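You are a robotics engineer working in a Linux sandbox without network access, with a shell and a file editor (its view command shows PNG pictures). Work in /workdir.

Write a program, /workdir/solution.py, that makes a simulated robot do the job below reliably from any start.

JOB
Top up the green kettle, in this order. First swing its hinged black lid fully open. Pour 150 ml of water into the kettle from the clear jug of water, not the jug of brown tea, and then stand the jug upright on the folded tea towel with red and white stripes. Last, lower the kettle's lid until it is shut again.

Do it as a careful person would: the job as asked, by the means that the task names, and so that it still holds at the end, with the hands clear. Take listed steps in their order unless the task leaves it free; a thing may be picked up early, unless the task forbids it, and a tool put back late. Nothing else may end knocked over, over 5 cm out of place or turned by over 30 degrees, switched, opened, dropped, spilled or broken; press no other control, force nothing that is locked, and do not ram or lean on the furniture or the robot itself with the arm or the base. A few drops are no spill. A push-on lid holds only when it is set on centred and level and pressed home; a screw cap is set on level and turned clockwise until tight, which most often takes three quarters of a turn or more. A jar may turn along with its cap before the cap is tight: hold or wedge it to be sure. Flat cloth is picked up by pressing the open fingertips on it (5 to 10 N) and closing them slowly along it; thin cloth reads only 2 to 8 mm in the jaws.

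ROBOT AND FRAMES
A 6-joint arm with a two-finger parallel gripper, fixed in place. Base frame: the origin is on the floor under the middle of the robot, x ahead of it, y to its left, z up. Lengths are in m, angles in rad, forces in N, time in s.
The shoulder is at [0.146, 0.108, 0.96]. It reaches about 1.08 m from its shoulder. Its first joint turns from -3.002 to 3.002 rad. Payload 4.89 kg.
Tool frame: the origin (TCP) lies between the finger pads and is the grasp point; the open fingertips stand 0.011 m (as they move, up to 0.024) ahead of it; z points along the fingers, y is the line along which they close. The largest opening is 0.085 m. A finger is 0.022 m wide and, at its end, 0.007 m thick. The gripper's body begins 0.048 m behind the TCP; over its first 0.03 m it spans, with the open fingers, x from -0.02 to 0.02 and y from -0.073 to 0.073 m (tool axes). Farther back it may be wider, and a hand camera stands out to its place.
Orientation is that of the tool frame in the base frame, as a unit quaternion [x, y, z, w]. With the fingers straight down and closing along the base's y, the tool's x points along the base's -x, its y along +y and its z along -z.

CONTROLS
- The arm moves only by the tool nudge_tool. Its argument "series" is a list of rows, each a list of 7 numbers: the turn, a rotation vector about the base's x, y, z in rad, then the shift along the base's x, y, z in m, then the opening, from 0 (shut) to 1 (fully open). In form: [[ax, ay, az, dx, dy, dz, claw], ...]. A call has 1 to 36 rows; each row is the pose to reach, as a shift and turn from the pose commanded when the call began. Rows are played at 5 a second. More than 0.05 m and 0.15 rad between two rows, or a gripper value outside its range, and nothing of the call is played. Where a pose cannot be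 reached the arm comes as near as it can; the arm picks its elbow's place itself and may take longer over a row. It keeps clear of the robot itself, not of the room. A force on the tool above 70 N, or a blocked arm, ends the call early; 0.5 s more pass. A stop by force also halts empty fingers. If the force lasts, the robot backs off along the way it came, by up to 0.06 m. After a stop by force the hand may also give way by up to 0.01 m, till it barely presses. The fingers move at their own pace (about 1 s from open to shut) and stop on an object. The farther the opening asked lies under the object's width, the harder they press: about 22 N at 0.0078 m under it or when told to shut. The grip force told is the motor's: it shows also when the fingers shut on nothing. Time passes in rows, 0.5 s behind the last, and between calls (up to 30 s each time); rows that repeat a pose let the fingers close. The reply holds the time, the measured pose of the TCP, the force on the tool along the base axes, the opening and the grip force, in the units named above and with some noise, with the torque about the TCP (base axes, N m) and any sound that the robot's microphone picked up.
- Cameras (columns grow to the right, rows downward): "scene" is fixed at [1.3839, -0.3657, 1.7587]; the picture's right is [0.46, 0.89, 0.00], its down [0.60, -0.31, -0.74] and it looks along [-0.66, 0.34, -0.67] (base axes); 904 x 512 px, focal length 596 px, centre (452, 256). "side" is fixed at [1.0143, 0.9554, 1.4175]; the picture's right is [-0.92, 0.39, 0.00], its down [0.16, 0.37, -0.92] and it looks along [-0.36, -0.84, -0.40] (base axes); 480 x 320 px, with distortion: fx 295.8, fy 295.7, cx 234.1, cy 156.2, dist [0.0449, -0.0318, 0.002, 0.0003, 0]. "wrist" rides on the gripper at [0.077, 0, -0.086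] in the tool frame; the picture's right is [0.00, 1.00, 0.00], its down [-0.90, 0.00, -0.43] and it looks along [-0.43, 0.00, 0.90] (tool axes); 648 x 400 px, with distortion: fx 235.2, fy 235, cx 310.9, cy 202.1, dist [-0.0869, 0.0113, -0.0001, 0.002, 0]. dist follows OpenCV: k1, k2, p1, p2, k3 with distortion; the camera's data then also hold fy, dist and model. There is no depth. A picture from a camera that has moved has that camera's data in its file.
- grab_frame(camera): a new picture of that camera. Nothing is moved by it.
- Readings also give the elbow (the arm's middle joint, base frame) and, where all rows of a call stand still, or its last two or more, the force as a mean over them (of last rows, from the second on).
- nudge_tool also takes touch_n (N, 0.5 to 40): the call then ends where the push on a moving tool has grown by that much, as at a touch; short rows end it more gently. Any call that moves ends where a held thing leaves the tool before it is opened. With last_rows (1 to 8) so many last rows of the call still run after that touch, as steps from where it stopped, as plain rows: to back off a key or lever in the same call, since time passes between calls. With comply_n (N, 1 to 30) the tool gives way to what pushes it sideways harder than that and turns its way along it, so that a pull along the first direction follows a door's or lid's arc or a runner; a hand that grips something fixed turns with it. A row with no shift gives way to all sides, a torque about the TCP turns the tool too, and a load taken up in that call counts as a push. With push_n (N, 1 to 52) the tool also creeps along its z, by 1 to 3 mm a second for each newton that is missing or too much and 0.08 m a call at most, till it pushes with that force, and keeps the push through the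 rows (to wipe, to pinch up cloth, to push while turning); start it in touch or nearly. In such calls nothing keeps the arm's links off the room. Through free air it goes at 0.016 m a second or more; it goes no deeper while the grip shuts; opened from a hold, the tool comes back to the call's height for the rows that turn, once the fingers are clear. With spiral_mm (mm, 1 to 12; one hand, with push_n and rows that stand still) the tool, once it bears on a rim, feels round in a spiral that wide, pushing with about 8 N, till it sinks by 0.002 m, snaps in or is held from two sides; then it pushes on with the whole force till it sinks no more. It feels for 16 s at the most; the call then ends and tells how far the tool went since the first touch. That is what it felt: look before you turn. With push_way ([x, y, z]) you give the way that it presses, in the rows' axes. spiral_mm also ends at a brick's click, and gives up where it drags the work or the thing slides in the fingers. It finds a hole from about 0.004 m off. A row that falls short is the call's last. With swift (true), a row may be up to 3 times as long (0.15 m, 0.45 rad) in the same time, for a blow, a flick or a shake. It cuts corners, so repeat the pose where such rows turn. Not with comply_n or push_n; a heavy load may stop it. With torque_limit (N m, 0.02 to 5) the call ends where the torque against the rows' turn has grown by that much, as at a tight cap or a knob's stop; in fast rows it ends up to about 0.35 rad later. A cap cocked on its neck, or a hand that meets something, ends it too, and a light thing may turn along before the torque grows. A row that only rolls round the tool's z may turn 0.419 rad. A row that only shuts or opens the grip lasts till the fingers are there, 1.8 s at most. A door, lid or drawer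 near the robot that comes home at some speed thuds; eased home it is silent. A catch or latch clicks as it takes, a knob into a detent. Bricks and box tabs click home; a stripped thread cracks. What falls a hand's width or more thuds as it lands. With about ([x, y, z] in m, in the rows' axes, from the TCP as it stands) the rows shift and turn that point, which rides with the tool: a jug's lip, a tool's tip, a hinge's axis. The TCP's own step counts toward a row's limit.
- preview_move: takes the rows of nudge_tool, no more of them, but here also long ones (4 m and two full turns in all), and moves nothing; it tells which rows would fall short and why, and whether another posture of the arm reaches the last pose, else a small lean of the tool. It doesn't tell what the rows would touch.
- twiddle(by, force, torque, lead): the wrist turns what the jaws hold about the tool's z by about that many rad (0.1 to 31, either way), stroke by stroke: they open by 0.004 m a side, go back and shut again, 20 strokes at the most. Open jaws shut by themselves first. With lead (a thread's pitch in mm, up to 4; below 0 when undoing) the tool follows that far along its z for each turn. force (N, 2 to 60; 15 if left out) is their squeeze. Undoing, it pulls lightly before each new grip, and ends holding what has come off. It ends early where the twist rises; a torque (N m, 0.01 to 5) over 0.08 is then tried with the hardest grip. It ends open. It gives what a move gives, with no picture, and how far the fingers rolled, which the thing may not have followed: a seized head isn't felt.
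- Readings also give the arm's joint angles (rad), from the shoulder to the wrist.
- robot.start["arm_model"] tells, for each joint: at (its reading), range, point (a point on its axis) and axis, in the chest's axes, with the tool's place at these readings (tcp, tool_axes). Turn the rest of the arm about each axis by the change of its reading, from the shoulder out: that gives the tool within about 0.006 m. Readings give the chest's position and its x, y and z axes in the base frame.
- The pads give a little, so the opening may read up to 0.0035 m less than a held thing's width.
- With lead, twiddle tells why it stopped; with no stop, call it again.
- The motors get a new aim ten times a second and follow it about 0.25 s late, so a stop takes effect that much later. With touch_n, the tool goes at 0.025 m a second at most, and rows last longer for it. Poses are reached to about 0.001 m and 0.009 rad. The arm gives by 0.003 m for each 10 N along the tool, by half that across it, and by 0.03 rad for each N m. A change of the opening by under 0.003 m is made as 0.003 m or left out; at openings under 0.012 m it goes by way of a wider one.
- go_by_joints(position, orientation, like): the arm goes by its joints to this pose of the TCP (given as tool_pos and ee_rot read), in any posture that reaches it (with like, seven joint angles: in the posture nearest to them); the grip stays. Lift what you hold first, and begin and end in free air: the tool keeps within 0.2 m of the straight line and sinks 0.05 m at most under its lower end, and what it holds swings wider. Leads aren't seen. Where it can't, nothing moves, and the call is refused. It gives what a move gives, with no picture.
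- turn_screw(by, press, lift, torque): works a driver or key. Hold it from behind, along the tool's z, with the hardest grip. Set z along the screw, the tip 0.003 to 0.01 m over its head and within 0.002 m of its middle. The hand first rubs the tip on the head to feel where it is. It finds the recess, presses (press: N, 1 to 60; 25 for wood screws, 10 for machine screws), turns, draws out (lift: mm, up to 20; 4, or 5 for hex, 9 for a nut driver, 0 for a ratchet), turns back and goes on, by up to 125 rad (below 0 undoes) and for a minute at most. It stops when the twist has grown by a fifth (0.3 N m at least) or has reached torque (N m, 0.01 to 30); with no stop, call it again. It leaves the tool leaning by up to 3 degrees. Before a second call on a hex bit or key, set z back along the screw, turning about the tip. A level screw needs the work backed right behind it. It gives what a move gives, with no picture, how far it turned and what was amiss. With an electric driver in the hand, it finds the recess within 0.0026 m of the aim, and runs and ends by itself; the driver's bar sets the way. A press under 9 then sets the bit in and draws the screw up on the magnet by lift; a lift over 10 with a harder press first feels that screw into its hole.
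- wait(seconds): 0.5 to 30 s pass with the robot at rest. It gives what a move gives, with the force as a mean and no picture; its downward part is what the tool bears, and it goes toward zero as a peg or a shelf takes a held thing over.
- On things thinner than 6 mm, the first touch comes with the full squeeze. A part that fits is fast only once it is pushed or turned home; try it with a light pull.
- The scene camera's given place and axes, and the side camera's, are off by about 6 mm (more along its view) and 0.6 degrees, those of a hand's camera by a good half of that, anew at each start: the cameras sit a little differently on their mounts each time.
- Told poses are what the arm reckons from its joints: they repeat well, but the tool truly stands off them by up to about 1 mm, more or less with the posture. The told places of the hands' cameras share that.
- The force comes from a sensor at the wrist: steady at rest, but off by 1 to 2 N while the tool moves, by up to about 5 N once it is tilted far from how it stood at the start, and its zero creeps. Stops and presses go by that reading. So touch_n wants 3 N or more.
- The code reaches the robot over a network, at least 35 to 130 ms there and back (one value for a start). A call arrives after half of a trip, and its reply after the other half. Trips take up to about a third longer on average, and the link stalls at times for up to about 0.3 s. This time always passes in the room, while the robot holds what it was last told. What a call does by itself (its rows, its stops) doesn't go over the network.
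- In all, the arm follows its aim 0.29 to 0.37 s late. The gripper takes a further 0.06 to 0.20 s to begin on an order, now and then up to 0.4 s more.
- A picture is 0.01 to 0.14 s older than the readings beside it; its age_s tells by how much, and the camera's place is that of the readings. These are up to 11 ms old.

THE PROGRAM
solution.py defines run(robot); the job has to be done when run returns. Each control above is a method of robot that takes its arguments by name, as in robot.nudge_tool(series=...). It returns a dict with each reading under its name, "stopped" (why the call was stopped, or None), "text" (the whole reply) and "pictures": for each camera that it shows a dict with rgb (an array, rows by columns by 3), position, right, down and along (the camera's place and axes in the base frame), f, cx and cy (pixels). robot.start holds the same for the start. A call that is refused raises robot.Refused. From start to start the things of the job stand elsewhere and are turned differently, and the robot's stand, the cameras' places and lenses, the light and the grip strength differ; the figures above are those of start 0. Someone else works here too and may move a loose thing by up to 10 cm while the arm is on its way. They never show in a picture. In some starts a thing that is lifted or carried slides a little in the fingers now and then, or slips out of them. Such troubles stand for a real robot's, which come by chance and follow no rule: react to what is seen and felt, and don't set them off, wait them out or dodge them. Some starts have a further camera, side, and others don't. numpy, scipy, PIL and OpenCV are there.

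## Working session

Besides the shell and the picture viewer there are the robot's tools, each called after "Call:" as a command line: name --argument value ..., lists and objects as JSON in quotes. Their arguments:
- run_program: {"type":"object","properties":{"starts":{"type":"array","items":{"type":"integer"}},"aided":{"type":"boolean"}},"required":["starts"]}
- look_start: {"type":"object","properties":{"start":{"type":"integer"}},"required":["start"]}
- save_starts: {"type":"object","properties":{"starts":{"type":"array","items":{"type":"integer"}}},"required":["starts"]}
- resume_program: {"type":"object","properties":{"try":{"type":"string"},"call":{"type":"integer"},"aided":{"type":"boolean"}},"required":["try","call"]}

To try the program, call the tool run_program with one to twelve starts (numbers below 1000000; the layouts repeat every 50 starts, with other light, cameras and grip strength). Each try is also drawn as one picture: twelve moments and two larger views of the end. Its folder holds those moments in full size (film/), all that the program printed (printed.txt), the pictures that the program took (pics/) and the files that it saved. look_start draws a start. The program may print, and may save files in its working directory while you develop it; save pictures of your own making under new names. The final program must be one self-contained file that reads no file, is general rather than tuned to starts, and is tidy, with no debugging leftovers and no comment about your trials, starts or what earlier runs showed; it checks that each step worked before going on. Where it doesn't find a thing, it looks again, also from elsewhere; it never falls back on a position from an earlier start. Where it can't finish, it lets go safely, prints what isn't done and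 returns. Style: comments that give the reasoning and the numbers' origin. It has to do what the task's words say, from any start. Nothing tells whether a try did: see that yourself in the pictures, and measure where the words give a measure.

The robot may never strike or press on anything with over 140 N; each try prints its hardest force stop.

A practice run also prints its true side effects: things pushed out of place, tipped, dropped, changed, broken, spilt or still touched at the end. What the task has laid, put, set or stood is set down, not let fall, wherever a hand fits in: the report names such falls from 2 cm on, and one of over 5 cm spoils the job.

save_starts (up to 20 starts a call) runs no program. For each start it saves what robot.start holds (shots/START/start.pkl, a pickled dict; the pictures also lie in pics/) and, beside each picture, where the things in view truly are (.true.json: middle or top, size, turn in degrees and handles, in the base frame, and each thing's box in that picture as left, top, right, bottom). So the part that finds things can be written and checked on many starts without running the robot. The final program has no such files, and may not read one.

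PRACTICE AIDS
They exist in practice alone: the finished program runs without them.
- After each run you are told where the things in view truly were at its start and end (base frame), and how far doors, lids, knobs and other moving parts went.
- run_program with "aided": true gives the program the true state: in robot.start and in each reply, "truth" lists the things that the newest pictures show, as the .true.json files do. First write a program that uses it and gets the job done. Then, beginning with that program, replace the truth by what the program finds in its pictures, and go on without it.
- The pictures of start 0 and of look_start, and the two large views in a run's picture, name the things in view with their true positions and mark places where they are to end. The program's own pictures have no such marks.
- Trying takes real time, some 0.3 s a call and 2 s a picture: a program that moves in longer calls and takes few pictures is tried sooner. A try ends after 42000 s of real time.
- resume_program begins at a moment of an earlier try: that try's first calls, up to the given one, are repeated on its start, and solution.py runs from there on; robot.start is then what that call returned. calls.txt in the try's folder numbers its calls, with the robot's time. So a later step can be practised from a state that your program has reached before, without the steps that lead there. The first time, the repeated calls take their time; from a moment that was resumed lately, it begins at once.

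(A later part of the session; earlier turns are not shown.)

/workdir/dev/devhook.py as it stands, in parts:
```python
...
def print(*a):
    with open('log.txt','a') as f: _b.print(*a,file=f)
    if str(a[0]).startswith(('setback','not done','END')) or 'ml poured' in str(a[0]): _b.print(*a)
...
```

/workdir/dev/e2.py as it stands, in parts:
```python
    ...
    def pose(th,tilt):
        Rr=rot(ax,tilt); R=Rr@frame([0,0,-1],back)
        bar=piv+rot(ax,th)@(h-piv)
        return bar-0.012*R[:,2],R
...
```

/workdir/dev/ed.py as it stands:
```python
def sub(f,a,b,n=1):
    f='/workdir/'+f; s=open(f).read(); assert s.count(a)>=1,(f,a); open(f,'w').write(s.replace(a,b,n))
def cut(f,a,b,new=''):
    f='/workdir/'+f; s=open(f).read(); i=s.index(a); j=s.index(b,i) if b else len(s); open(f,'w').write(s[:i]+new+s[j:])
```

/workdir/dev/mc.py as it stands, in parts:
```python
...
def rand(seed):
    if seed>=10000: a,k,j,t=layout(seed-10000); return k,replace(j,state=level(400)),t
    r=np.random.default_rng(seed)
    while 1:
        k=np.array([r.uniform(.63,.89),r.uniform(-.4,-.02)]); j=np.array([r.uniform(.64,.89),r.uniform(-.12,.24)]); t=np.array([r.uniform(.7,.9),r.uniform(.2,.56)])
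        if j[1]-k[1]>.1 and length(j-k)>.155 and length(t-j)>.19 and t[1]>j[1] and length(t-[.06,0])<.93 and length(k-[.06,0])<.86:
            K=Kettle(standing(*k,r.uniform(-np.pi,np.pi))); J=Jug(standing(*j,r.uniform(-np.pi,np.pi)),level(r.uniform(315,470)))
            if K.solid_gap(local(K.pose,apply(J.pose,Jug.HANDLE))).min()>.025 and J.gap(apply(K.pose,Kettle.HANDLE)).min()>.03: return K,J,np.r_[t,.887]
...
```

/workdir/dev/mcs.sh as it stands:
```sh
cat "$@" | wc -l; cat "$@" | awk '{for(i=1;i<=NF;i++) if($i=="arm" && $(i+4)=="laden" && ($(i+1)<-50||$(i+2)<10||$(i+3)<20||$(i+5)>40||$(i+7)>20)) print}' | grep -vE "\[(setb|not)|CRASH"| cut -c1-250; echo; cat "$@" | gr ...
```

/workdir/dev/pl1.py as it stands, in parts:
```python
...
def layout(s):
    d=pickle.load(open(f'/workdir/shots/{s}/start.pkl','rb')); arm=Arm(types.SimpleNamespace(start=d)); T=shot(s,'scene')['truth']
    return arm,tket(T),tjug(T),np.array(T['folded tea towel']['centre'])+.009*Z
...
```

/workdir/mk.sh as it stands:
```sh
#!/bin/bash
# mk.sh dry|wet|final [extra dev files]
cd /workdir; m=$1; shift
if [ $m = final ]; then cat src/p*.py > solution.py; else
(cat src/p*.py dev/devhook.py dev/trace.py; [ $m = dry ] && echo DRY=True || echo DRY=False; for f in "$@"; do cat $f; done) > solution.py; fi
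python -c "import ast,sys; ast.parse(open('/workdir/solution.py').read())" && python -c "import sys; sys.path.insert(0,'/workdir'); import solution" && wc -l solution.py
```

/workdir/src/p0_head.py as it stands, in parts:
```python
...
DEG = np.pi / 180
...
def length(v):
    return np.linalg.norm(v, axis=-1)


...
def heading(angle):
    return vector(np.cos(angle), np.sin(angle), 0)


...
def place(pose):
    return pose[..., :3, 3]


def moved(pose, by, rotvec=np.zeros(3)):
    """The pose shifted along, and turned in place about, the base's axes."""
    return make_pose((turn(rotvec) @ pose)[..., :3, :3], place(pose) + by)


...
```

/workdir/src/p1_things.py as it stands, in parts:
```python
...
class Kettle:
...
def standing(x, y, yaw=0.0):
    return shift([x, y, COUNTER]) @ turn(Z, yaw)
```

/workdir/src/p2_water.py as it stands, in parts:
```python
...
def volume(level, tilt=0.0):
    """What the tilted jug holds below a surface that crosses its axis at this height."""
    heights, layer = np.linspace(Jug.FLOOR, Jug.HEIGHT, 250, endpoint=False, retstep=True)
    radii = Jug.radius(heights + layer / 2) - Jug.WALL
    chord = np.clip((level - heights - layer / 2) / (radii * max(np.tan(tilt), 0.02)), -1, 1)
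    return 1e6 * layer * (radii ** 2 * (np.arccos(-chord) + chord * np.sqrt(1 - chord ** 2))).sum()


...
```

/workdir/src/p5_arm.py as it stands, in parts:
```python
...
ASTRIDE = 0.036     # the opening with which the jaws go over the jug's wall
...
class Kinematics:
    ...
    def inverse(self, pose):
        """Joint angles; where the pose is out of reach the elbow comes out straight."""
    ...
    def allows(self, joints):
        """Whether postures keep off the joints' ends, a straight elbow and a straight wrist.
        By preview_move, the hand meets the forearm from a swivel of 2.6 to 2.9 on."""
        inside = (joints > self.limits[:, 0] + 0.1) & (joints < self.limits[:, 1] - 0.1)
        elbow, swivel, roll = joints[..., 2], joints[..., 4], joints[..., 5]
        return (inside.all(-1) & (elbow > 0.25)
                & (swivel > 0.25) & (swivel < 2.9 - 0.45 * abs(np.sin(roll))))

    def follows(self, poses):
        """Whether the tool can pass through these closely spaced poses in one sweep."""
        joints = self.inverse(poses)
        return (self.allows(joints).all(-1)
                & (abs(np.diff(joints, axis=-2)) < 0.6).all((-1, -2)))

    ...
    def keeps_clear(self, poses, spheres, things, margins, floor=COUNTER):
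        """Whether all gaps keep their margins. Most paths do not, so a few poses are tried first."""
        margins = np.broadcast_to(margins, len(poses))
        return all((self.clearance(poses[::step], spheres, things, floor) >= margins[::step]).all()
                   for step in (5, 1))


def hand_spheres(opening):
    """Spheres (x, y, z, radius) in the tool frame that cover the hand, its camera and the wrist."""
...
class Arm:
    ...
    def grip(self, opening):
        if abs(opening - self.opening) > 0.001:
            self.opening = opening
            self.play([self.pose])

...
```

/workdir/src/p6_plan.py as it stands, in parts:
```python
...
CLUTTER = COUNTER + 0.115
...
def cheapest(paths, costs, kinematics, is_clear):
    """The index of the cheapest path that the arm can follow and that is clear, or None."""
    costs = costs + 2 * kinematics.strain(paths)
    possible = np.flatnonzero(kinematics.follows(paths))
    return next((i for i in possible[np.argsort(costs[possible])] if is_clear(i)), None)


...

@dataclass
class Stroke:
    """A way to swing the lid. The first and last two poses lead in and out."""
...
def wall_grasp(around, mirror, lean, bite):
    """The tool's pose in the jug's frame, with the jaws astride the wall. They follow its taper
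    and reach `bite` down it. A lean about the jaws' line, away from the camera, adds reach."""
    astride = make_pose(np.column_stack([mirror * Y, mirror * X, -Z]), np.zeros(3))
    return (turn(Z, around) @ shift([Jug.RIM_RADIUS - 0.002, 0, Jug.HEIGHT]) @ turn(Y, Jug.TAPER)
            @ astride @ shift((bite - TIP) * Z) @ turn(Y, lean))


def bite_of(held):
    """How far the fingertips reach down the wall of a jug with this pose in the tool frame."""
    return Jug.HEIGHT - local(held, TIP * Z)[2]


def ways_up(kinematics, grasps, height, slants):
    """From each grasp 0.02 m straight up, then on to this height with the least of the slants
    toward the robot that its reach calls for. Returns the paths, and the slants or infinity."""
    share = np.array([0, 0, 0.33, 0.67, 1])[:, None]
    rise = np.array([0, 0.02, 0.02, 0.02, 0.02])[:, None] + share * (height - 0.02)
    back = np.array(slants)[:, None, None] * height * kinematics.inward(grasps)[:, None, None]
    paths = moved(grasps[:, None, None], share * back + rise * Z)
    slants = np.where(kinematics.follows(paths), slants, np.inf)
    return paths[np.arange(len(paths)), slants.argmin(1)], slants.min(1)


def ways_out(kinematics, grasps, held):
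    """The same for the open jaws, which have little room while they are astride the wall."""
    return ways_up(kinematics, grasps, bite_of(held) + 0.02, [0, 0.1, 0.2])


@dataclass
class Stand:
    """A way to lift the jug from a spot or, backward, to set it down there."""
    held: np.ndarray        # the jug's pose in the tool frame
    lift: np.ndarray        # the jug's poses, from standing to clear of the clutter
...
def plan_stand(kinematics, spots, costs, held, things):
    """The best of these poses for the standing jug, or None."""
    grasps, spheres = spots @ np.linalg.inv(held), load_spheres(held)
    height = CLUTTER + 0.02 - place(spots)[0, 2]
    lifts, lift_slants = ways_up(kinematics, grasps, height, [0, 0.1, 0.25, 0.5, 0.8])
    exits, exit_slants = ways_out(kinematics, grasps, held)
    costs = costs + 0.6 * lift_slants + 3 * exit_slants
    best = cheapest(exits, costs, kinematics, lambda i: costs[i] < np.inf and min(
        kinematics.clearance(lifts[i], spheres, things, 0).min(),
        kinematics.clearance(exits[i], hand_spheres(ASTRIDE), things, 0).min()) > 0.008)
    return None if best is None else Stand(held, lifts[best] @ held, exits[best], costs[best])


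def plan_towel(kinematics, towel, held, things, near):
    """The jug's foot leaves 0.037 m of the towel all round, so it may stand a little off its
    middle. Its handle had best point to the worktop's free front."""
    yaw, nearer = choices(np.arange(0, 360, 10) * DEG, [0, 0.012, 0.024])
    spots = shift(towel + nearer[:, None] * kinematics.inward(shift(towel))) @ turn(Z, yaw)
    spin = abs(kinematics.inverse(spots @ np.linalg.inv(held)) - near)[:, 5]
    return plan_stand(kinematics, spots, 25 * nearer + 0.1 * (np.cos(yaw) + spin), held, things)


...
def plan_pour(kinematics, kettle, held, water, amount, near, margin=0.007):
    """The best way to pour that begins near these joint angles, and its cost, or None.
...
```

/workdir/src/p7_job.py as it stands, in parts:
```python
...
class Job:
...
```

```bash
cd /workdir/dev; bash mcs.sh mc0.txt mc1.txt; head -20 mc0.txt | cut -c1-170; cat > mc3.py <<'E'
from mc import *
for s in map(int,sys.argv[1:]):
    k,j,tw=rand(s); K=layout(3)[0].kinematics; k=replace(k,state=95*DEG); w=volume(j.state); print(s)
    for mirror in (1,-1):
      for lean in (0,16,30):
        o=[]
        for around in (25,40,55,70,100,125,145,-25,-40,-55,-70,-100,-125,-145):
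            g=wall_grasp(around*DEG,mirror,lean*DEG,0.045); held=np.linalg.inv(g); near=K.inverse(j.pose@g)
            pick=plan_stand(K,j.pose[None],np.zeros(1),held,[k]); put=plan_towel(K,tw,held,[k],near); p=plan_pour(K,k,held,w,150,near,.01)
            o.append(f"{around}:{'P' if pick else 'r' if K.allows(near) else '-'}{'T' if put else '-'}{'W' if p else '-'}")
        print('  ',mirror,lean,' '.join(o))
E
python mc3.py 88; python -m cProfile -s cumtime mc.py 6 | head -40 | cut -c1-140
```

```text
180
5 k [ 0.74 -0.03] 64 j [0.86 0.18] -158 401 t [0.78 0.38] h97 pour(155,6,8,24) h-2 arm 140 1 162 laden 32 cpu 2
6 k [ 0.81 -0.27] -177 j [ 0.81 -0.08] 172 443 t [0.71 0.51] h97 pour(230,6,0,14) h-2 arm 141 65 176 laden 28 cpu 24
64 k [ 0.88 -0.2 ] 175 j [ 0.66 -0.01] 45 338 t [0.87 0.23] h97 pour(85,6,0,14) h-2 arm 127 39 159 laden 31 cpu 22
188 k [ 0.65 -0.13] 66 j [0.85 0.1 ] -74 415 t [0.84 0.36] h97 pour(5,6,0,14) h-2 arm 147 1 166 laden 28 cpu 3

10000 k [ 0.8  -0.38] 129 j [0.86 0.21] -38 400 t [0.81 0.42] h97 pour(80,6,8,14) h-2 arm 119 53 169 laden 33 cpu 7
10001 k [ 0.68 -0.24] -21 j [0.72 0.03] 13 400 t [0.73 0.26] h60 p97 pour(245,6,0,14) p60 h-2 arm 92 120 169 laden 25 cpu 4
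10002 k [ 0.88 -0.03] -179 j [0.88 0.15] 19 400 t [0.89 0.36] h97 pour(250,6,0,14) h-2 arm 125 10 169 laden 28 cpu 4
10003 k [ 0.73 -0.21] -101 j [0.81 0.16] -90 400 t [0.76 0.55] h97 pour(170,6,0,24) h-2 arm 171 101 169 laden 35 cpu 8
10004 k [ 0.76 -0.17] 150 j [0.74 0.09] -154 400 t [0.81 0.45] h97 pour(240,6,0,14) h-2 arm 124 82 169 laden 30 cpu 6
10005 k [ 0.71 -0.14] -22 j [0.81 0.07] 59 400 t [0.82 0.49] h60 p97 pour(245,6,0,14) p60 h-2 arm -9 63 169 laden 28 cpu 3
10006 k [ 0.74 -0.26] -94 j [0.73 0.07] -97 400 t [0.78 0.44] h97 pour(195,6,0,24) h-2 arm 171 125 169 laden 29 cpu 8
10007 k [ 0.66 -0.28] 39 j [ 0.66 -0.07] 99 400 t [0.85 0.3 ] h97 pour(110,6,0,14) h-2 arm 170 92 169 laden 28 cpu 4
10008 k [ 0.73 -0.13] -1 j [0.77 0.02] 140 400 t [0.73 0.28] h60 p97 pour(265,6,0,14) p60 h-2 arm 41 75 169 laden 25 cpu 3
10009 k [ 0.68 -0.3 ] -83 j [0.81 0.22] -167 400 t [0.76 0.47] h97 pour(190,6,0,24) h-2 arm 170 142 169 laden 31 cpu 4
10010 k [ 0.77 -0.26] 82 j [0.69 0.02] -78 400 t [0.76 0.21] h97 pour(170,6,0,24) h-2 arm 174 78 166 laden 28 cpu 9
10011 k [ 0.74 -0.3 ] -72 j [ 0.81 -0.02] -164 400 t [0.77 0.53] h60 p97 pour(215,6,0,14) p60 h-2 arm 41 63 88 laden 30 cpu 6
10012 k [ 0.64 -0.31] 8 j [ 0.73 -0.02] -60 400 t [0.78 0.31] h60 p97 pour(95,6,0,14) p60 h-2 arm 54 91 169 laden 28 cpu 5
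10013 k [ 0.71 -0.33] -172 j [0.68 0.09] 87 400 t [0.71 0.32] h97 pour(100,6,0,14) h-2 arm 176 53 169 laden 27 cpu 11
10014 k [ 0.77 -0.26] -91 j [ 0.82 -0.1 ] 138 400 t [0.74 0.28] h97 pour(180,6,0,24) h-2 arm 180 105 169 laden 29 cpu 3
10015 k [ 0.78 -0.27] 162 j [ 0.77 -0.07] 77 400 t [0.75 0.36] h97 pour(235,6,0,14) h-2 arm 125 71 169 laden 27 cpu 5
10016 k [ 0.66 -0.11] 74 j [0.65 0.14] 72 400 t [0.88 0.26] h97 pour(130,6,0,24) h-2 arm 170 12 169 laden 30 cpu 8
10017 k [ 0.7  -0.09] 179 j [0.71 0.14] 80 400 t [0.76 0.47] h97 pour(270,6,0,14) h-2 arm 130 33 169 laden 27 cpu 3
10018 k [ 0.81 -0.17] -95 j [0.71 0.08] 15 400 t [0.81 0.41] h97 pour(195,6,0,24) h-2 arm 167 123 169 laden 30 cpu 7
10019 k [ 0.75 -0.34] 76 j [0.82 0.04] -8 400 t [0.79 0.28] h97 pour(145,6,0,24) h-2 arm 175 59 169 laden 30 cpu 7
88
   1 0 25:rTW 40:rTW 55:rTW 70:rTW 100:rTW 125:rTW 145:rT- -25:rTW -40:rTW -55:rTW -70:rTW -100:rTW -125:rTW -145:rT-
   1 16 25:rTW 40:rTW 55:rTW 70:rTW 100:rTW 125:rTW 145:rT- -25:rTW -40:rTW -55:rTW -70:rTW -100:rTW -125:rTW -145:rT-
   1 30 25:rTW 40:rTW 55:rTW 70:rTW 100:rTW 125:rTW 145:rT- -25:rTW -40:rTW -55:rTW -70:rTW -100:rTW -125:rTW -145:rT-
   -1 0 25:rTW 40:rTW 55:rTW 70:rTW 100:rTW 125:rTW 145:rT- -25:rTW -40:rTW -55:rTW -70:rTW -100:rTW -125:rTW -145:rT-
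   -1 16 25:rTW 40:rTW 55:rTW 70:rTW 100:rTW 125:rTW 145:rT- -25:rTW -40:rTW -55:rTW -70:rTW -100:rTW -125:rTW -145:rT-
   -1 30 25:rTW 40:rTW 55:rTW 70:rTW 100:rTW 125:rTW 145:rT- -25:rTW -40:rTW -55:rTW -70:rTW -100:rTW -125:rTW -145:rT-
6 k [ 0.81 -0.27] -177 j [ 0.81 -0.08] 172 443 t [0.71 0.51] h97 pour(230,6,0,14) h-2 arm 141 65 176 laden 28 cpu 33
         22771919 function calls (22754816 primitive calls) in 33.677 seconds

   Ordered by: cumulative time

   ncalls  tottime  percall  cumtime  percall filename:lineno(function)
    541/1    0.007    0.000   33.680   33.680 {built-in method builtins.exec}
        1    0.000    0.000   33.680   33.680 mc.py:1(<module>)
        1    0.000    0.000   33.122   33.122 mc.py:13(sim)
        1    0.000    0.000   33.108   33.108 S:1596(run)
        5    0.000    0.000   33.108    6.622 S:1578(attempt)
        1    0.000    0.000   32.566   32.566 S:1500(pour)
       32    0.032    0.001   32.032    1.001 S:1163(plan_pour)
    25072    0.081    0.000   29.428    0.001 S:784(keeps_clear)
    26738    0.262    0.000   29.292    0.001 S:776(clearance)
    25112    0.014    0.000   29.139    0.001 {built-in method builtins.all}
    51555    0.088    0.000   29.104    0.001 S:787(<genexpr>)
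        1    0.000    0.000   28.731   28.731 S:1429(take_jug)
        1    0.002    0.002   28.716   28.716 S:1195(plan_grasp)
      661    0.013    0.000   26.343    0.040 S:913(cheapest)
      740    0.001    0.000   25.345    0.034 {built-in method builtins.next}
      755    0.018    0.000   25.342    0.034 S:917(<genexpr>)
    21948    0.040    0.000   25.127    0.001 S:1189(<lambda>)
    53462    0.998    0.000   19.839    0.000 S:210(gap)
    53583    0.099    0.000   14.918    0.000 S:781(<genexpr>)
   214165    2.681    0.000    9.185    0.000 S:125(box_gap)
    26738    1.087    0.000    8.152    0.000 S:764(links)
  1068152    7.792    0.000    7.792    0.000 {method 'reduce' of 'numpy.ufunc' objects}
    29312    1.357    0.000    6.900    0.000 S:725(inverse)
   487219    0.367    0.000    6.509    0.000 S:35(length)
   487219    2.442    0.000    6.087    0.000 _linalg.py:2623(norm)
    53463    0.404    0.000    5.800    0.000 S:201(solid_gap)
    53583    0.061    0.000    5.227    0.000 S:782(<genexpr>)
   214166    0.092    0.000    3.788    0.000 {method 'max' of 'numpy.ndarray' objects}
        1    0.000    0.000    3.787    3.787 S:1514(pour_once)
   214166    0.059    0.000    3.697    0.000 _methods.py:41(_amax)
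   107243    1.696    0.000    3.479    0.000 S:118(cylinder_gap)
   106927    0.229    0.000    2.765    0.000 S:182(lid_frame)
   114049    0.316    0.000    2.593    0.000 S:47(heading)
    58878    0.775    0.000    2.540    0.000 numeric.py:1556(cross)
```

```bash
cd /workdir/dev && cat > e1.py <<'E'
from ed import *
f='src/p6_plan.py'
cut(f,'def ways_up(','@dataclass\nclass Stand','''def ways_up(kinematics, grasps, height, slants):
    """For each grasp and slant, a path 0.02 m straight up and then on to this height. A slant is
    how far that goes toward the robot and to the left, as shares of the height."""
    share = np.array([0, 0, 0.33, 0.67, 1])[:, None]
    rise = np.array([0, 0.02, 0.02, 0.02, 0.02])[:, None] + share * (height - 0.02)
    inward = kinematics.inward(grasps)
    aside = height * np.array(slants) @ np.stack([inward, np.cross(inward, Z)], 1)
    return moved(grasps[:, None, None], share * aside[:, :, None] + rise * Z)


def ways_out(kinematics, grasps, held):
    """The steepest way up for the open jaws, which have little room astride the wall, and its
    slant, which is infinite where none is in reach."""
    slants = np.array([(0, 0), (0.1, 0), (0.2, 0)])
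    paths = ways_up(kinematics, grasps, bite_of(held) + 0.02, slants)
    slants = np.where(kinematics.follows(paths), slants[:, 0], np.inf)
    return paths[np.arange(len(paths)), slants.argmin(1)], slants.min(1)


''')
cut(f,"    height = CLUTTER + 0.02 - place(spots)",'def plan_towel','''    slants = np.array([(0, 0), (0.1, 0), (0.25, 0), (0.5, 0), (0.8, 0), (0.1, 0.25), (0.4, 0.4)])
    lifts = np.concatenate(ways_up(kinematics, grasps, CLUTTER + 0.02 - place(spots)[0, 2], slants))
    exits, exit_slants = ways_out(kinematics, grasps, held)
    exits = np.repeat(exits, len(slants), axis=0)
    costs = np.add.outer(costs + 3 * exit_slants, 0.6 * length(slants)).ravel()

    def is_clear(i):
        return (costs[i] < np.inf and kinematics.follows(lifts[i])
                and kinematics.keeps_clear(exits[i], hand_spheres(ASTRIDE), things, 0.008)
                and kinematics.keeps_clear(lifts[i][2:], spheres, things, 0.008))

    best = cheapest(exits, costs, kinematics, is_clear)
    return None if best is None else Stand(held, lifts[best] @ held, exits[best], costs[best])


''')
f='dev/mc.py'
sub(f,"            K=Kettle(standing(*k,","""            if seed>=1000:
                v=r.uniform(.04,.1)*heading(r.uniform(0,6.28))[:2]; k,j,t=[(k+v,j,t),(k,j+v,t),(k,j,t+v)][seed%3]
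                if length(j-k)<.145 or length(t-j)<.15: continue
            K=Kettle(standing(*k,""")
E
python e1.py; python mc.py 88; nohup python mc.py 1000:1150 > mc0.txt 2>&1 & cd /workdir/dev; nohup python mc.py 200:400 > mc1.txt 2>&1 & cd /workdir; cat > dev/faults2.py <<'E'
# ---- development only: the jug leaves the hand as it is lifted; a short first pour; kettle misplaced at the pour
_done=set()
def _once(k):
    if k in _done: return False
    _done.add(k); return True
_tr=Job.travel
def _tr2(j,*g):
    if j.lift is not None and _once('slip'):
        print('setback (injected) slip'); j.arm.grip(0.02)
        try: return _tr(j,*g)
        finally: j.arm.grip(0)
    return _tr(j,*g)
Job.travel=_tr2
_tp=Job.tip
def _tp2(j,p,a):
    if _once('short'): _tp(j,p,a-15); j.water-=15
    else: _tp(j,p,a)
Job.tip=_tp2
E
./mk.sh wet dev/faults2.py
```

```text
88 k [ 0.67 -0.28] 40 j [ 0.69 -0.1 ] -104 448 t [0.77 0.44] h97 pour(130,6,0,24) h-2 arm 179 53 177 laden 30 cpu 4
1716 solution.py
```

Call:
run_program --starts '[54,59,61,64,67,68,69,105]'

```text
start 54: the program ran to its end; ended at 109 s after 58 calls; force stops 0; side effects: none; picture: runs/027_start54/film.png
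truly, at the start (base frame, m): kettle lid middle [0.756, -0.174, 1.071], turned to -0.0 degrees (shut 0.0, open 95.0); water jug middle [0.726, 0.084, 0.935], turned -154.0 degrees; kettle middle [0.732, -0.16, 0.967], turned 150.0 degrees; folded tea towel middle [0.807, 0.449, 0.878], turned 147.0 degrees
truly, at the end (base frame, m): kettle lid middle [0.695, -0.138, 1.133], turned to 95.0 degrees (shut 0.0, open 95.0); water jug middle [0.726, 0.085, 0.935], turned -152.0 degrees; kettle middle [0.732, -0.16, 0.967], turned 150.0 degrees; folded tea towel middle [0.807, 0.449, 0.878], turned 147.0 degrees; food box lid middle [1.01, 0.09, 0.938], turned -84.0 degrees; rice bowl middle [0.972, -0.05, 0.897], turned -90.0 degrees; food box middle [1.01, 0.09, 0.903], turned -84.0 degrees; lotus seeds jar lid middle [1.11, 0.23, 0.963], turned -90.0 degrees
truly, parts that move: kettle lid turns from 0 (shut) to 95 (open) degrees: -0 at the start, -0 to 95 on the way, 95 at the end; kettle eighty five degree key slides from 0 (shut) to 3 (open) mm: -0 at the start, -0 to -0 on the way, -0 at the end; kettle hundred degree key slides from 0 (shut) to 3 (open) mm: -0 at the start, -0 to -0 on the way, -0 at the end; kettle forty five degree key slides from 0 (shut) to 3 (open) mm: -0 at the start, -0 to -0 on the way, -0 at the end
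setback (injected) slip
setback: the jug has slipped out of the hand
setback: no clear way was found for the arm
setback: no clear way was found for the arm
setback: no clear way was found for the arm
setback: no clear way was found for the arm
setback: no clear way was found for the arm
not done: pouring 150 ml, standing the jug on the towel, shutting the lid, getting the hand clear
END sim 108.7 real 351

start 59: the program ran to its end; ended at 281 s after 152 calls; force stops 0; side effects: none; picture: runs/027_start59/film.png
truly, at the start (base frame, m): kettle lid middle [0.683, -0.297, 1.071], turned to -0.0 degrees (shut 0.0, open 95.0); water jug middle [0.792, 0.218, 0.935], turned -167.0 degrees; kettle middle [0.686, -0.324, 0.967], turned -83.0 degrees; folded tea towel middle [0.764, 0.472, 0.878], turned -148.0 degrees
truly, at the end (base frame, m): kettle lid middle [0.683, -0.297, 1.071], turned to -0.0 degrees (shut 0.0, open 95.0); water jug middle [0.747, 0.455, 0.952], turned -139.0 degrees; kettle middle [0.686, -0.324, 0.967], turned -83.0 degrees; folded tea towel middle [0.764, 0.472, 0.878], turned -148.0 degrees
truly, parts that move: kettle lid turns from 0 (shut) to 95 (open) degrees: -0 at the start, -0 to 95 on the way, -0 at the end; kettle eighty five degree key slides from 0 (shut) to 3 (open) mm: -0 at the start, -0 to -0 on the way, -0 at the end; kettle forty five degree key slides from 0 (shut) to 3 (open) mm: -0 at the start, -0 to -0 on the way, -0 at the end; kettle hundred degree key slides from 0 (shut) to 3 (open) mm: -0 at the start, -0 to -0 on the way, -0 at the end
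setback (injected) slip
setback: the jug has slipped out of the hand
151 ml poured
END sim 281.0 real 1544

start 61: the program ran to its end; ended at 322 s after 175 calls; force stops 0; side effects: none; picture: runs/027_start61/film.png
truly, at the start (base frame, m): kettle lid middle [0.736, -0.3, 1.071], turned to -0.0 degrees (shut 0.0, open 95.0); water jug middle [0.79, -0.022, 0.935], turned -164.0 degrees; kettle middle [0.744, -0.326, 0.967], turned -72.0 degrees; folded tea towel middle [0.767, 0.526, 0.878], turned -16.0 degrees
truly, at the end (base frame, m): kettle lid middle [0.734, -0.301, 1.071], turned to -0.0 degrees (shut 0.0, open 95.0); water jug middle [0.767, 0.505, 0.952], turned -91.0 degrees; kettle middle [0.744, -0.326, 0.967], turned -69.0 degrees; folded tea towel middle [0.767, 0.526, 0.878], turned -16.0 degrees
truly, parts that move: kettle lid turns from 0 (shut) to 95 (open) degrees: -0 at the start, -0 to 95 on the way, -0 at the end; kettle hundred degree key slides from 0 (shut) to 3 (open) mm: -0 at the start, -0 to -0 on the way, -0 at the end; kettle eighty five degree key slides from 0 (shut) to 3 (open) mm: -0 at the start, -0 to -0 on the way, -0 at the end; kettle forty five degree key slides from 0 (shut) to 3 (open) mm: -0 at the start, -0 to -0 on the way, -0 at the end
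setback (injected) slip
setback: the jug has slipped out of the hand
142 ml poured
END sim 322.3 real 1337

start 64: the program ran to its end; ended at 296 s after 166 calls; force stops 0; side effects: none; picture: runs/027_start64/film.png
truly, at the start (base frame, m): kettle lid middle [0.77, -0.256, 1.071], turned to -0.0 degrees (shut 0.0, open 95.0); water jug middle [0.807, -0.088, 0.935], turned 138.0 degrees; kettle middle [0.769, -0.283, 0.967], turned -91.0 degrees; folded tea towel middle [0.745, 0.276, 0.878], turned 110.0 degrees
truly, at the end (base frame, m): kettle lid middle [0.77, -0.256, 1.071], turned to 0.0 degrees (shut 0.0, open 95.0); water jug middle [0.727, 0.279, 0.952], turned 170.0 degrees; kettle middle [0.77, -0.283, 0.967], turned -91.0 degrees; folded tea towel middle [0.745, 0.276, 0.878], turned 110.0 degrees
truly, parts that move: kettle lid turns from 0 (shut) to 95 (open) degrees: -0 at the start, -0 to 95 on the way, 0 at the end; kettle hundred degree key slides from 0 (shut) to 3 (open) mm: -0 at the start, -0 to -0 on the way, -0 at the end; kettle eighty five degree key slides from 0 (shut) to 3 (open) mm: -0 at the start, -0 to -0 on the way, -0 at the end; kettle forty five degree key slides from 0 (shut) to 3 (open) mm: -0 at the start, -0 to -0 on the way, -0 at the end; peninsula top drawer slides from 0 (shut) to 450 (open) mm: 0 at the start, 0 to 0 on the way, 0 at the end
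setback (injected) slip
setback: the jug has slipped out of the hand
158 ml poured
END sim 296.2 real 1594

start 67: the program ran to its end; ended at 263 s after 150 calls; force stops 0; side effects: none; picture: runs/027_start67/film.png
truly, at the start (base frame, m): kettle lid middle [0.696, -0.085, 1.071], turned to -0.0 degrees (shut 0.0, open 95.0); water jug middle [0.713, 0.156, 0.935], turned 80.0 degrees; kettle middle [0.669, -0.085, 0.967], turned 179.0 degrees; folded tea towel middle [0.756, 0.47, 0.878], turned -156.0 degrees
truly, at the end (base frame, m): kettle lid middle [0.695, -0.085, 1.071], turned to -0.0 degrees (shut 0.0, open 95.0); water jug middle [0.738, 0.484, 0.952], turned 132.0 degrees; kettle middle [0.668, -0.085, 0.967], turned 179.0 degrees; folded tea towel middle [0.755, 0.47, 0.878], turned -156.0 degrees
truly, parts that move: kettle lid turns from 0 (shut) to 95 (open) degrees: -0 at the start, -0 to 95 on the way, -0 at the end; peninsula top drawer slides from 0 (shut) to 450 (open) mm: 0 at the start, 0 to 0 on the way, 0 at the end
setback (injected) slip
setback: the jug has slipped out of the hand
148 ml poured
END sim 262.5 real 1321

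start 68: the program ran to its end; ended at 282 s after 145 calls; force stops 0; side effects: none; picture: runs/027_start68/film.png
truly, at the start (base frame, m): kettle lid middle [0.806, -0.171, 1.071], turned to -0.0 degrees (shut 0.0, open 95.0); water jug middle [0.728, 0.09, 0.935], turned 15.0 degrees; kettle middle [0.804, -0.198, 0.967], turned -95.0 degrees; folded tea towel middle [0.805, 0.413, 0.878], turned 64.0 degrees
truly, at the end (base frame, m): kettle lid middle [0.806, -0.173, 1.071], turned to -0.0 degrees (shut 0.0, open 95.0); water jug middle [0.818, 0.393, 0.952], turned -43.0 degrees; kettle middle [0.804, -0.2, 0.967], turned -95.0 degrees; folded tea towel middle [0.805, 0.413, 0.878], turned 64.0 degrees
truly, parts that move: kettle lid turns from 0 (shut) to 95 (open) degrees: -0 at the start, -0 to 95 on the way, -0 at the end; kettle forty five degree key slides from 0 (shut) to 3 (open) mm: -0 at the start, -0 to -0 on the way, -0 at the end; kettle eighty five degree key slides from 0 (shut) to 3 (open) mm: -0 at the start, -0 to -0 on the way, -0 at the end; kettle hundred degree key slides from 0 (shut) to 3 (open) mm: -0 at the start, -0 to -0 on the way, -0 at the end; peninsula top drawer slides from 0 (shut) to 450 (open) mm: 0 at the start, 0 to 0 on the way, 0 at the end
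setback (injected) slip
setback: the jug has slipped out of the hand
152 ml poured
END sim 281.7 real 1679

start 69: the program ran to its end; ended at 319 s after 167 calls; force stops 0; side effects: none; picture: runs/027_start69/film.png
truly, at the start (base frame, m): kettle lid middle [0.755, -0.335, 1.071], turned to -0.0 degrees (shut 0.0, open 95.0); water jug middle [0.84, 0.041, 0.935], turned -8.0 degrees; kettle middle [0.761, -0.309, 0.967], turned 76.0 degrees; folded tea towel middle [0.785, 0.285, 0.878], turned 13.0 degrees
truly, at the end (base frame, m): kettle lid middle [0.755, -0.334, 1.071], turned to 0.0 degrees (shut 0.0, open 95.0); water jug middle [0.761, 0.279, 0.952], turned -167.0 degrees; kettle middle [0.762, -0.307, 0.967], turned 75.0 degrees; folded tea towel middle [0.785, 0.285, 0.878], turned 13.0 degrees
truly, parts that move: kettle lid turns from 0 (shut) to 95 (open) degrees: -0 at the start, -0 to 95 on the way, 0 at the end; kettle hundred degree key slides from 0 (shut) to 3 (open) mm: -0 at the start, -0 to -0 on the way, -0 at the end; kettle eighty five degree key slides from 0 (shut) to 3 (open) mm: -0 at the start, -0 to -0 on the way, -0 at the end; kettle forty five degree key slides from 0 (shut) to 3 (open) mm: -0 at the start, -0 to -0 on the way, -0 at the end
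setback (injected) slip
setback: the jug has slipped out of the hand
158 ml poured
END sim 318.6 real 1696

start 105: the program ran to its end; ended at 316 s after 178 calls; force stops 0; side effects: none; picture: runs/027_start105/film.png
truly, at the start (base frame, m): kettle lid middle [0.713, -0.142, 1.071], turned to -0.0 degrees (shut 0.0, open 95.0); water jug middle [0.822, 0.083, 0.935], turned 59.0 degrees; kettle middle [0.738, -0.152, 0.967], turned -22.0 degrees; folded tea towel middle [0.823, 0.486, 0.878], turned 170.0 degrees
truly, at the end (base frame, m): kettle lid middle [0.713, -0.142, 1.071], turned to -0.0 degrees (shut 0.0, open 95.0); water jug middle [0.798, 0.49, 0.952], turned 167.0 degrees; kettle middle [0.738, -0.152, 0.967], turned -20.0 degrees; folded tea towel middle [0.824, 0.486, 0.878], turned 170.0 degrees
truly, parts that move: kettle lid turns from 0 (shut) to 95 (open) degrees: -0 at the start, -0 to 95 on the way, -0 at the end; kettle eighty five degree key slides from 0 (shut) to 3 (open) mm: -0 at the start, -0 to -0 on the way, -0 at the end; kettle forty five degree key slides from 0 (shut) to 3 (open) mm: -0 at the start, -0 to -0 on the way, -0 at the end
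setback (injected) slip
setback: the jug has slipped out of the hand
149 ml poured
END sim 316.4 real 1455
```

```bash
cd /workdir; tail -18 runs/027_start54/log.txt | cut -c1-220; tail -8 runs/027_start54/calls.txt | cut -c1-200; for s in 59 61 64 67 68 69 105; do echo "=== $s"; grep -E "inhand|TIP|poured|measure Jug" runs/027_start$s/log.txt | sed -E 's/at \[.*mount \[[^]]*\]//' | cut -c1-110 | tail -n +4 | grep -v "ml None"; done; cd dev; bash mcs.sh mc0.txt mc1.txt
```

```text
  plan_grasp 8.7s around -40 lean 4 bite 52
[89s f14] confirm Jug 0.86/220 0.4 mm
  glide [0.025, 5] True None [1.7, -0.3, 0.2] left [-0.14 -0.12 -0.36]
[94s f15] confirm Jug 0.87/173 0.5 mm
  shut 0.0061 21.4 [2.4, -1.2, 0.5]
[96s f16] inhand 0.81 bite 51.8 tilt 0.1/None w 6.1 ml 335.8
setback (injected) slip
  shut 0.0 17.6 [0.8, -1.1, -0.3]
setback: the jug has slipped out of the hand
TEXT 108.7 ['out of reach, approached as far as the arm can: row 4 (row 4: joint 3 at its end (1 is at the shoulder); short by 0.007 ']
  glide [0.05] False None [1.8, -1.0, 0.3] left [ 0.84  0.24 52.14]
setback: no clear way was found for the arm
setback: no clear way was found for the arm
setback: no clear way was found for the arm
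setback: no clear way was found for the arm
setback: no clear way was found for the arm
not done: pouring 150 ml, standing the jug on the towel, shutting the lid, getting the hand clear
END sim 108.7 real 351
51 95.9 s grab_frame
52 97.5 s nudge_tool
53 100.2 s nudge_tool
54 104.3 s nudge_tool
55 105.6 s nudge_tool
56 105.7 s grab_frame
57 107.2 s nudge_tool
58 108.7 s nudge_tool
=== 59
[161s f28] inhand 0.87 bite 49.7 tilt 0.1/None w 5.9 ml 409.2
[169s f29] inhand 0.81 bite 49.8 tilt 0.7/None w 6.5 ml 406.0
[173s f32] TIP water 409.2 amount 133.5 brim 49.1 peak 62.75 bearing [190.] beyond [6.] beside [0.] gap [24.] 
[181s f33] inhand 0.81 bite 49.5 tilt 0.8/None w 5.9 ml 275.2
[183s f34] inhand 0.83 bite 49.5 tilt 0.5/None w 5.9 ml 270.2
[185s f35] inhand 0.79 bite 50.4 tilt 0.2/None w 5.9 ml 272.1
[189s f38] TIP water 270.2 amount 10.9 brim 59.2 peak 62.16 bearing [185.] beyond [6.] beside [0.] gap [24.] s
[198s f39] inhand 0.79 bite 50.5 tilt 0.1/None w 5.9 ml 258.4
151 ml poured
[204s f40] inhand 0.75 bite 48.6 tilt 0.3/None w 5.9 ml 253.7
[224s f44] measure Jug  [254, 260]
=== 61
[194s f32] inhand 0.87 bite 46.2 tilt 0.2/None w 6.4 ml 431.0
[200s f33] inhand 0.87 bite 46.0 tilt 0.5/None w 6.4 ml 429.9
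[204s f36] TIP water 431.0 amount 133.5 brim 47.2 peak 61.35 bearing [215.] beyond [6.] beside [0.] gap [14.] 
[212s f37] inhand 0.86 bite 45.9 tilt 0.7/None w 6.4 ml 294.4
[214s f38] inhand 0.87 bite 45.7 tilt 0.4/None w 6.4 ml 289.5
142 ml poured
[220s f39] inhand 0.81 bite 45.4 tilt 0.4/None w 6.4 ml 297.4
[240s f43] measure Jug  [299, 295]
=== 64
[181s f32] inhand 0.85 bite 52.7 tilt 0.3/None w 6.4 ml 374.0
[188s f33] inhand 0.83 bite 52.4 tilt 0.3/None w 6.4 ml 372.3
[191s f34] TIP water 374.0 amount 133.5 brim 51.9 peak 65.07 bearing [180.] beyond [6.] beside [0.] gap [24.] 
[200s f35] inhand 0.84 bite 52.0 tilt 0.6/None w 6.4 ml 237.2
[202s f36] inhand 0.81 bite 52.2 tilt 0.2/None w 6.4 ml 238.2
[204s f37] inhand 0.83 bite 52.2 tilt 0.2/None w 6.4 ml 238.2
[208s f38] TIP water 238.2 amount 14.0 brim 61.4 peak 64.60 bearing [180.] beyond [6.] beside [0.] gap [24.] s
[217s f39] inhand 0.84 bite 51.9 tilt 0.3/None w 6.4 ml 216.2
158 ml poured
[221s f40] inhand 0.84 bite 52.4 tilt 0.1/None w 6.4 ml 212.0
[242s f44] measure Jug  [228, 215]
=== 67
[148s f28] inhand 0.92 bite 52.2 tilt 0.2/None w 6.5 ml 394.7
[154s f29] inhand 0.93 bite 51.6 tilt 0.5/None w 6.5 ml 393.2
[157s f30] TIP water 394.7 amount 133.5 brim 50.3 peak 63.69 bearing [270.] beyond [6.] beside [0.] gap [14.] 
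[166s f31] inhand 0.94 bite 52.0 tilt 0.6/None w 6.5 ml 262.7
[167s f32] inhand 0.87 bite 51.9 tilt 0.6/None w 6.5 ml 262.8
[169s f33] inhand 0.94 bite 51.7 tilt 0.2/None w 6.5 ml 264.6
[173s f34] TIP water 262.8 amount 17.9 brim 59.7 peak 63.37 bearing [265.] beyond [6.] beside [0.] gap [14.] s
[181s f35] inhand 0.93 bite 52.0 tilt 0.2/None w 6.5 ml 254.1
[183s f36] inhand 0.91 bite 52.1 tilt 0.2/None w 6.5 ml 247.0
148 ml poured
[188s f37] inhand 0.79 bite 52.8 tilt 0.5/None w 6.5 ml 240.4
[207s f41] measure Jug  [248, 249]
=== 68
[169s f28] inhand 0.86 bite 48.3 tilt 0.1/None w 5.2 ml 424.2
[176s f29] inhand 0.83 bite 48.3 tilt 0.7/None w 5.2 ml 419.8
[179s f30] TIP water 424.2 amount 133.5 brim 47.8 peak 61.79 bearing [170.] beyond [6.] beside [0.] gap [24.] 
[188s f31] inhand 0.82 bite 47.7 tilt 0.7/None w 5.2 ml 283.8
[189s f32] inhand 0.82 bite 48.6 tilt 0.3/None w 5.2 ml 285.6
[193s f33] TIP water 283.8 amount 9.5 brim 58.2 peak 61.11 bearing [170.] beyond [6.] beside [0.] gap [24.] sh
[202s f34] inhand 0.82 bite 48.4 tilt 0.0/None w 5.2 ml 272.2
152 ml poured
[207s f35] inhand 0.83 bite 47.7 tilt 0.3/None w 5.2 ml 270.3
[226s f39] measure Jug  [275, 274]
=== 69
[199s f32] inhand 0.95 bite 43.2 tilt 0.0/None w 5.2 ml 449.2
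[208s f33] inhand 0.91 bite 42.6 tilt 0.7/None w 5.2 ml 446.1
[211s f34] TIP water 449.2 amount 133.5 brim 45.5 peak 60.21 bearing [165.] beyond [6.] beside [0.] gap [24.] 
[220s f35] inhand 0.92 bite 42.6 tilt 0.7/None w 5.2 ml 310.3
[222s f36] inhand 0.91 bite 42.0 tilt 0.6/None w 5.2 ml 312.5
[224s f37] inhand 0.92 bite 42.3 tilt 0.3/None w 5.2 ml 311.1
[227s f38] TIP water 312.5 amount 13.2 brim 56.3 peak 59.71 bearing [165.] beyond [6.] beside [0.] gap [24.] s
[236s f39] inhand 0.93 bite 42.2 tilt 0.2/None w 5.2 ml 289.3
[238s f40] inhand 0.91 bite 42.5 tilt 0.2/None w 5.2 ml 290.7
158 ml poured
[243s f41] inhand 0.80 bite 42.2 tilt 0.2/None w 5.2 ml 290.1
[263s f45] measure Jug  [298, 296]
=== 105
[175s f32] inhand 0.93 bite 51.5 tilt 0.1/None w 6.4 ml 397.0
[181s f33] inhand 0.90 bite 50.2 tilt 1.1/None w 6.0 ml 395.8
[184s f34] TIP water 397.0 amount 133.5 brim 50.1 peak 63.54 bearing [245.] beyond [6.] beside [0.] gap [14.] 
[192s f35] inhand 0.89 bite 49.9 tilt 0.9/None w 6.0 ml 267.0
[194s f36] inhand 0.89 bite 49.4 tilt 0.8/None w 6.0 ml 265.4
[196s f37] inhand 0.89 bite 49.6 tilt 0.1/None w 6.0 ml 265.7
[200s f38] TIP water 265.4 amount 18.2 brim 59.5 peak 63.23 bearing [245.] beyond [6.] beside [0.] gap [14.] s
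[209s f39] inhand 0.89 bite 49.8 tilt 0.1/None w 6.0 ml 248.4
149 ml poured
[214s f40] inhand 0.79 bite 49.2 tilt 0.1/None w 6.0 ml 233.0
[234s f44] measure Jug  [242, 249]
350
1046 k [ 0.65 -0.09] 56 j [0.8  0.05] 130 356 t [0.79 0.32] h97 pour(110,6,0,14) h-2 arm 144 6 163 laden 29 cpu 3
1051 k [ 0.83 -0.32] 132 j [ 0.74 -0.11] -143 403 t [0.84 0.38] h97 pour(65,6,0,14) h-2 arm 126 54 161 laden 30 cpu 30
1058 k [ 0.64 -0.34] -179 j [0.76 0.16] 100 457 t [0.75 0.56] h97 pour(110,6,0,14) h-2 arm 174 73 178 laden 41 cpu 12
1060 k [ 0.81 -0.18] 133 j [0.85 0.3 ] 162 408 t [0.8  0.51] h97 pour(195,6,0,24) h-2 arm 131 86 170 laden 32 cpu 22
1080 k [ 0.88 -0.26] 137 j [ 0.68 -0.01] -108 392 t [0.89 0.24] h97 pour(75,6,-8,14) h-2 arm 126 47 120 laden 30 cpu 22
1085 k [ 0.69 -0.04] -155 j [0.78 0.12] -178 428 t [0.86 0.36] h97 pour(285,6,0,14) h-2 arm 162 5 174 laden 26 cpu 2
1098 k [ 0.85 -0.32] 133 j [ 0.66 -0.08] 84 411 t [0.73 0.35] h97 pour(65,6,0,14) h-2 arm 126 58 117 laden 31 cpu 23
207 k [ 0.7  -0.21] 123 j [0.86 0.09] -77 418 t [0.86 0.37] h97 pour(55,6,0,14) h-2 arm 136 -4 172 laden 30 cpu 8
238 k [ 0.74 -0.08] 54 j [0.88 0.09] -55 424 t [0.87 0.44] h97 pour(115,6,8,14) h-2 arm 143 4 167 laden 41 cpu 2
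270 k [ 0.82 -0.28] -118 j [ 0.66 -0.07] -119 411 t [0.72 0.48] h97 pour(185,6,0,24) h-2 arm 177 109 171 laden 27 cpu 23
294 k [ 0.8 -0.2] 94 j [ 0.8 -0. ] -60 440 t [0.77 0.41] h97 pour(185,6,0,24) h-2 arm 158 6 175 laden 33 cpu 5
313 k [ 0.79 -0.22] -142 j [0.83 0.02] 67 318 t [0.82 0.32] h97 pour(130,6,0,24) h-2 arm 141 -4 160 laden 27 cpu 11
323 k [ 0.7  -0.08] 38 j [0.88 0.15] 164 332 t [0.72 0.46] h97 pour(130,6,0,24) h-2 arm 154 7 169 laden 35 cpu 2
324 k [ 0.69 -0.17] -168 j [ 0.78 -0.01] 108 467 t [0.81 0.5 ] h97 pour(100,6,0,14) h-2 arm 165 4 179 laden 29 cpu 6
328 k [ 0.87 -0.25] -14 j [0.83 0.12] 147 396 t [0.86 0.43] h44 p97 pour(80,6,0,14) p36 h-2 arm -32 63 163 laden 41 cpu 8
381 k [ 0.87 -0.23] 143 j [0.67 0.13] -82 333 t [0.71 0.34] h97 pour(105,6,0,14) h-2 arm 125 33 169 laden 30 cpu 22
392 k [ 0.7  -0.24] 44 j [ 0.87 -0.05] 108 357 t [0.82 0.24] h97 pour(115,6,0,14) h-2 arm 159 8 169 laden 31 cpu 3

1006 k [ 0.65 -0.22] -130 j [ 0.91 -0.13] 105 450 t [0.78 0.52] h97 [setback: no clear way was found for the arm] pour(160,6,0,24) h-2 arm 183 35 177 laden 30 cpu 6
1075 k [ 0.72 -0.16] 89 j [ 0.86 -0.04] 56 451 t [0.84 0.34] h97 [setback: the jug cannot be taken in a way that serves] x [not done: pouring 150 ml, standing the jug on the towel, shutting the lid] arm 207 43 231 laden 0 cpu 2
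1133 k [ 0.74 -0.02] 144 j [0.84 0.09] 166 329 t [0.8  0.42] h97 [setback: the jug cannot be taken in a way that serves] x [not done: pouring 150 ml, standing the jug on the towel, shutting the lid] arm 132 27 232 laden 0 cpu 2
```

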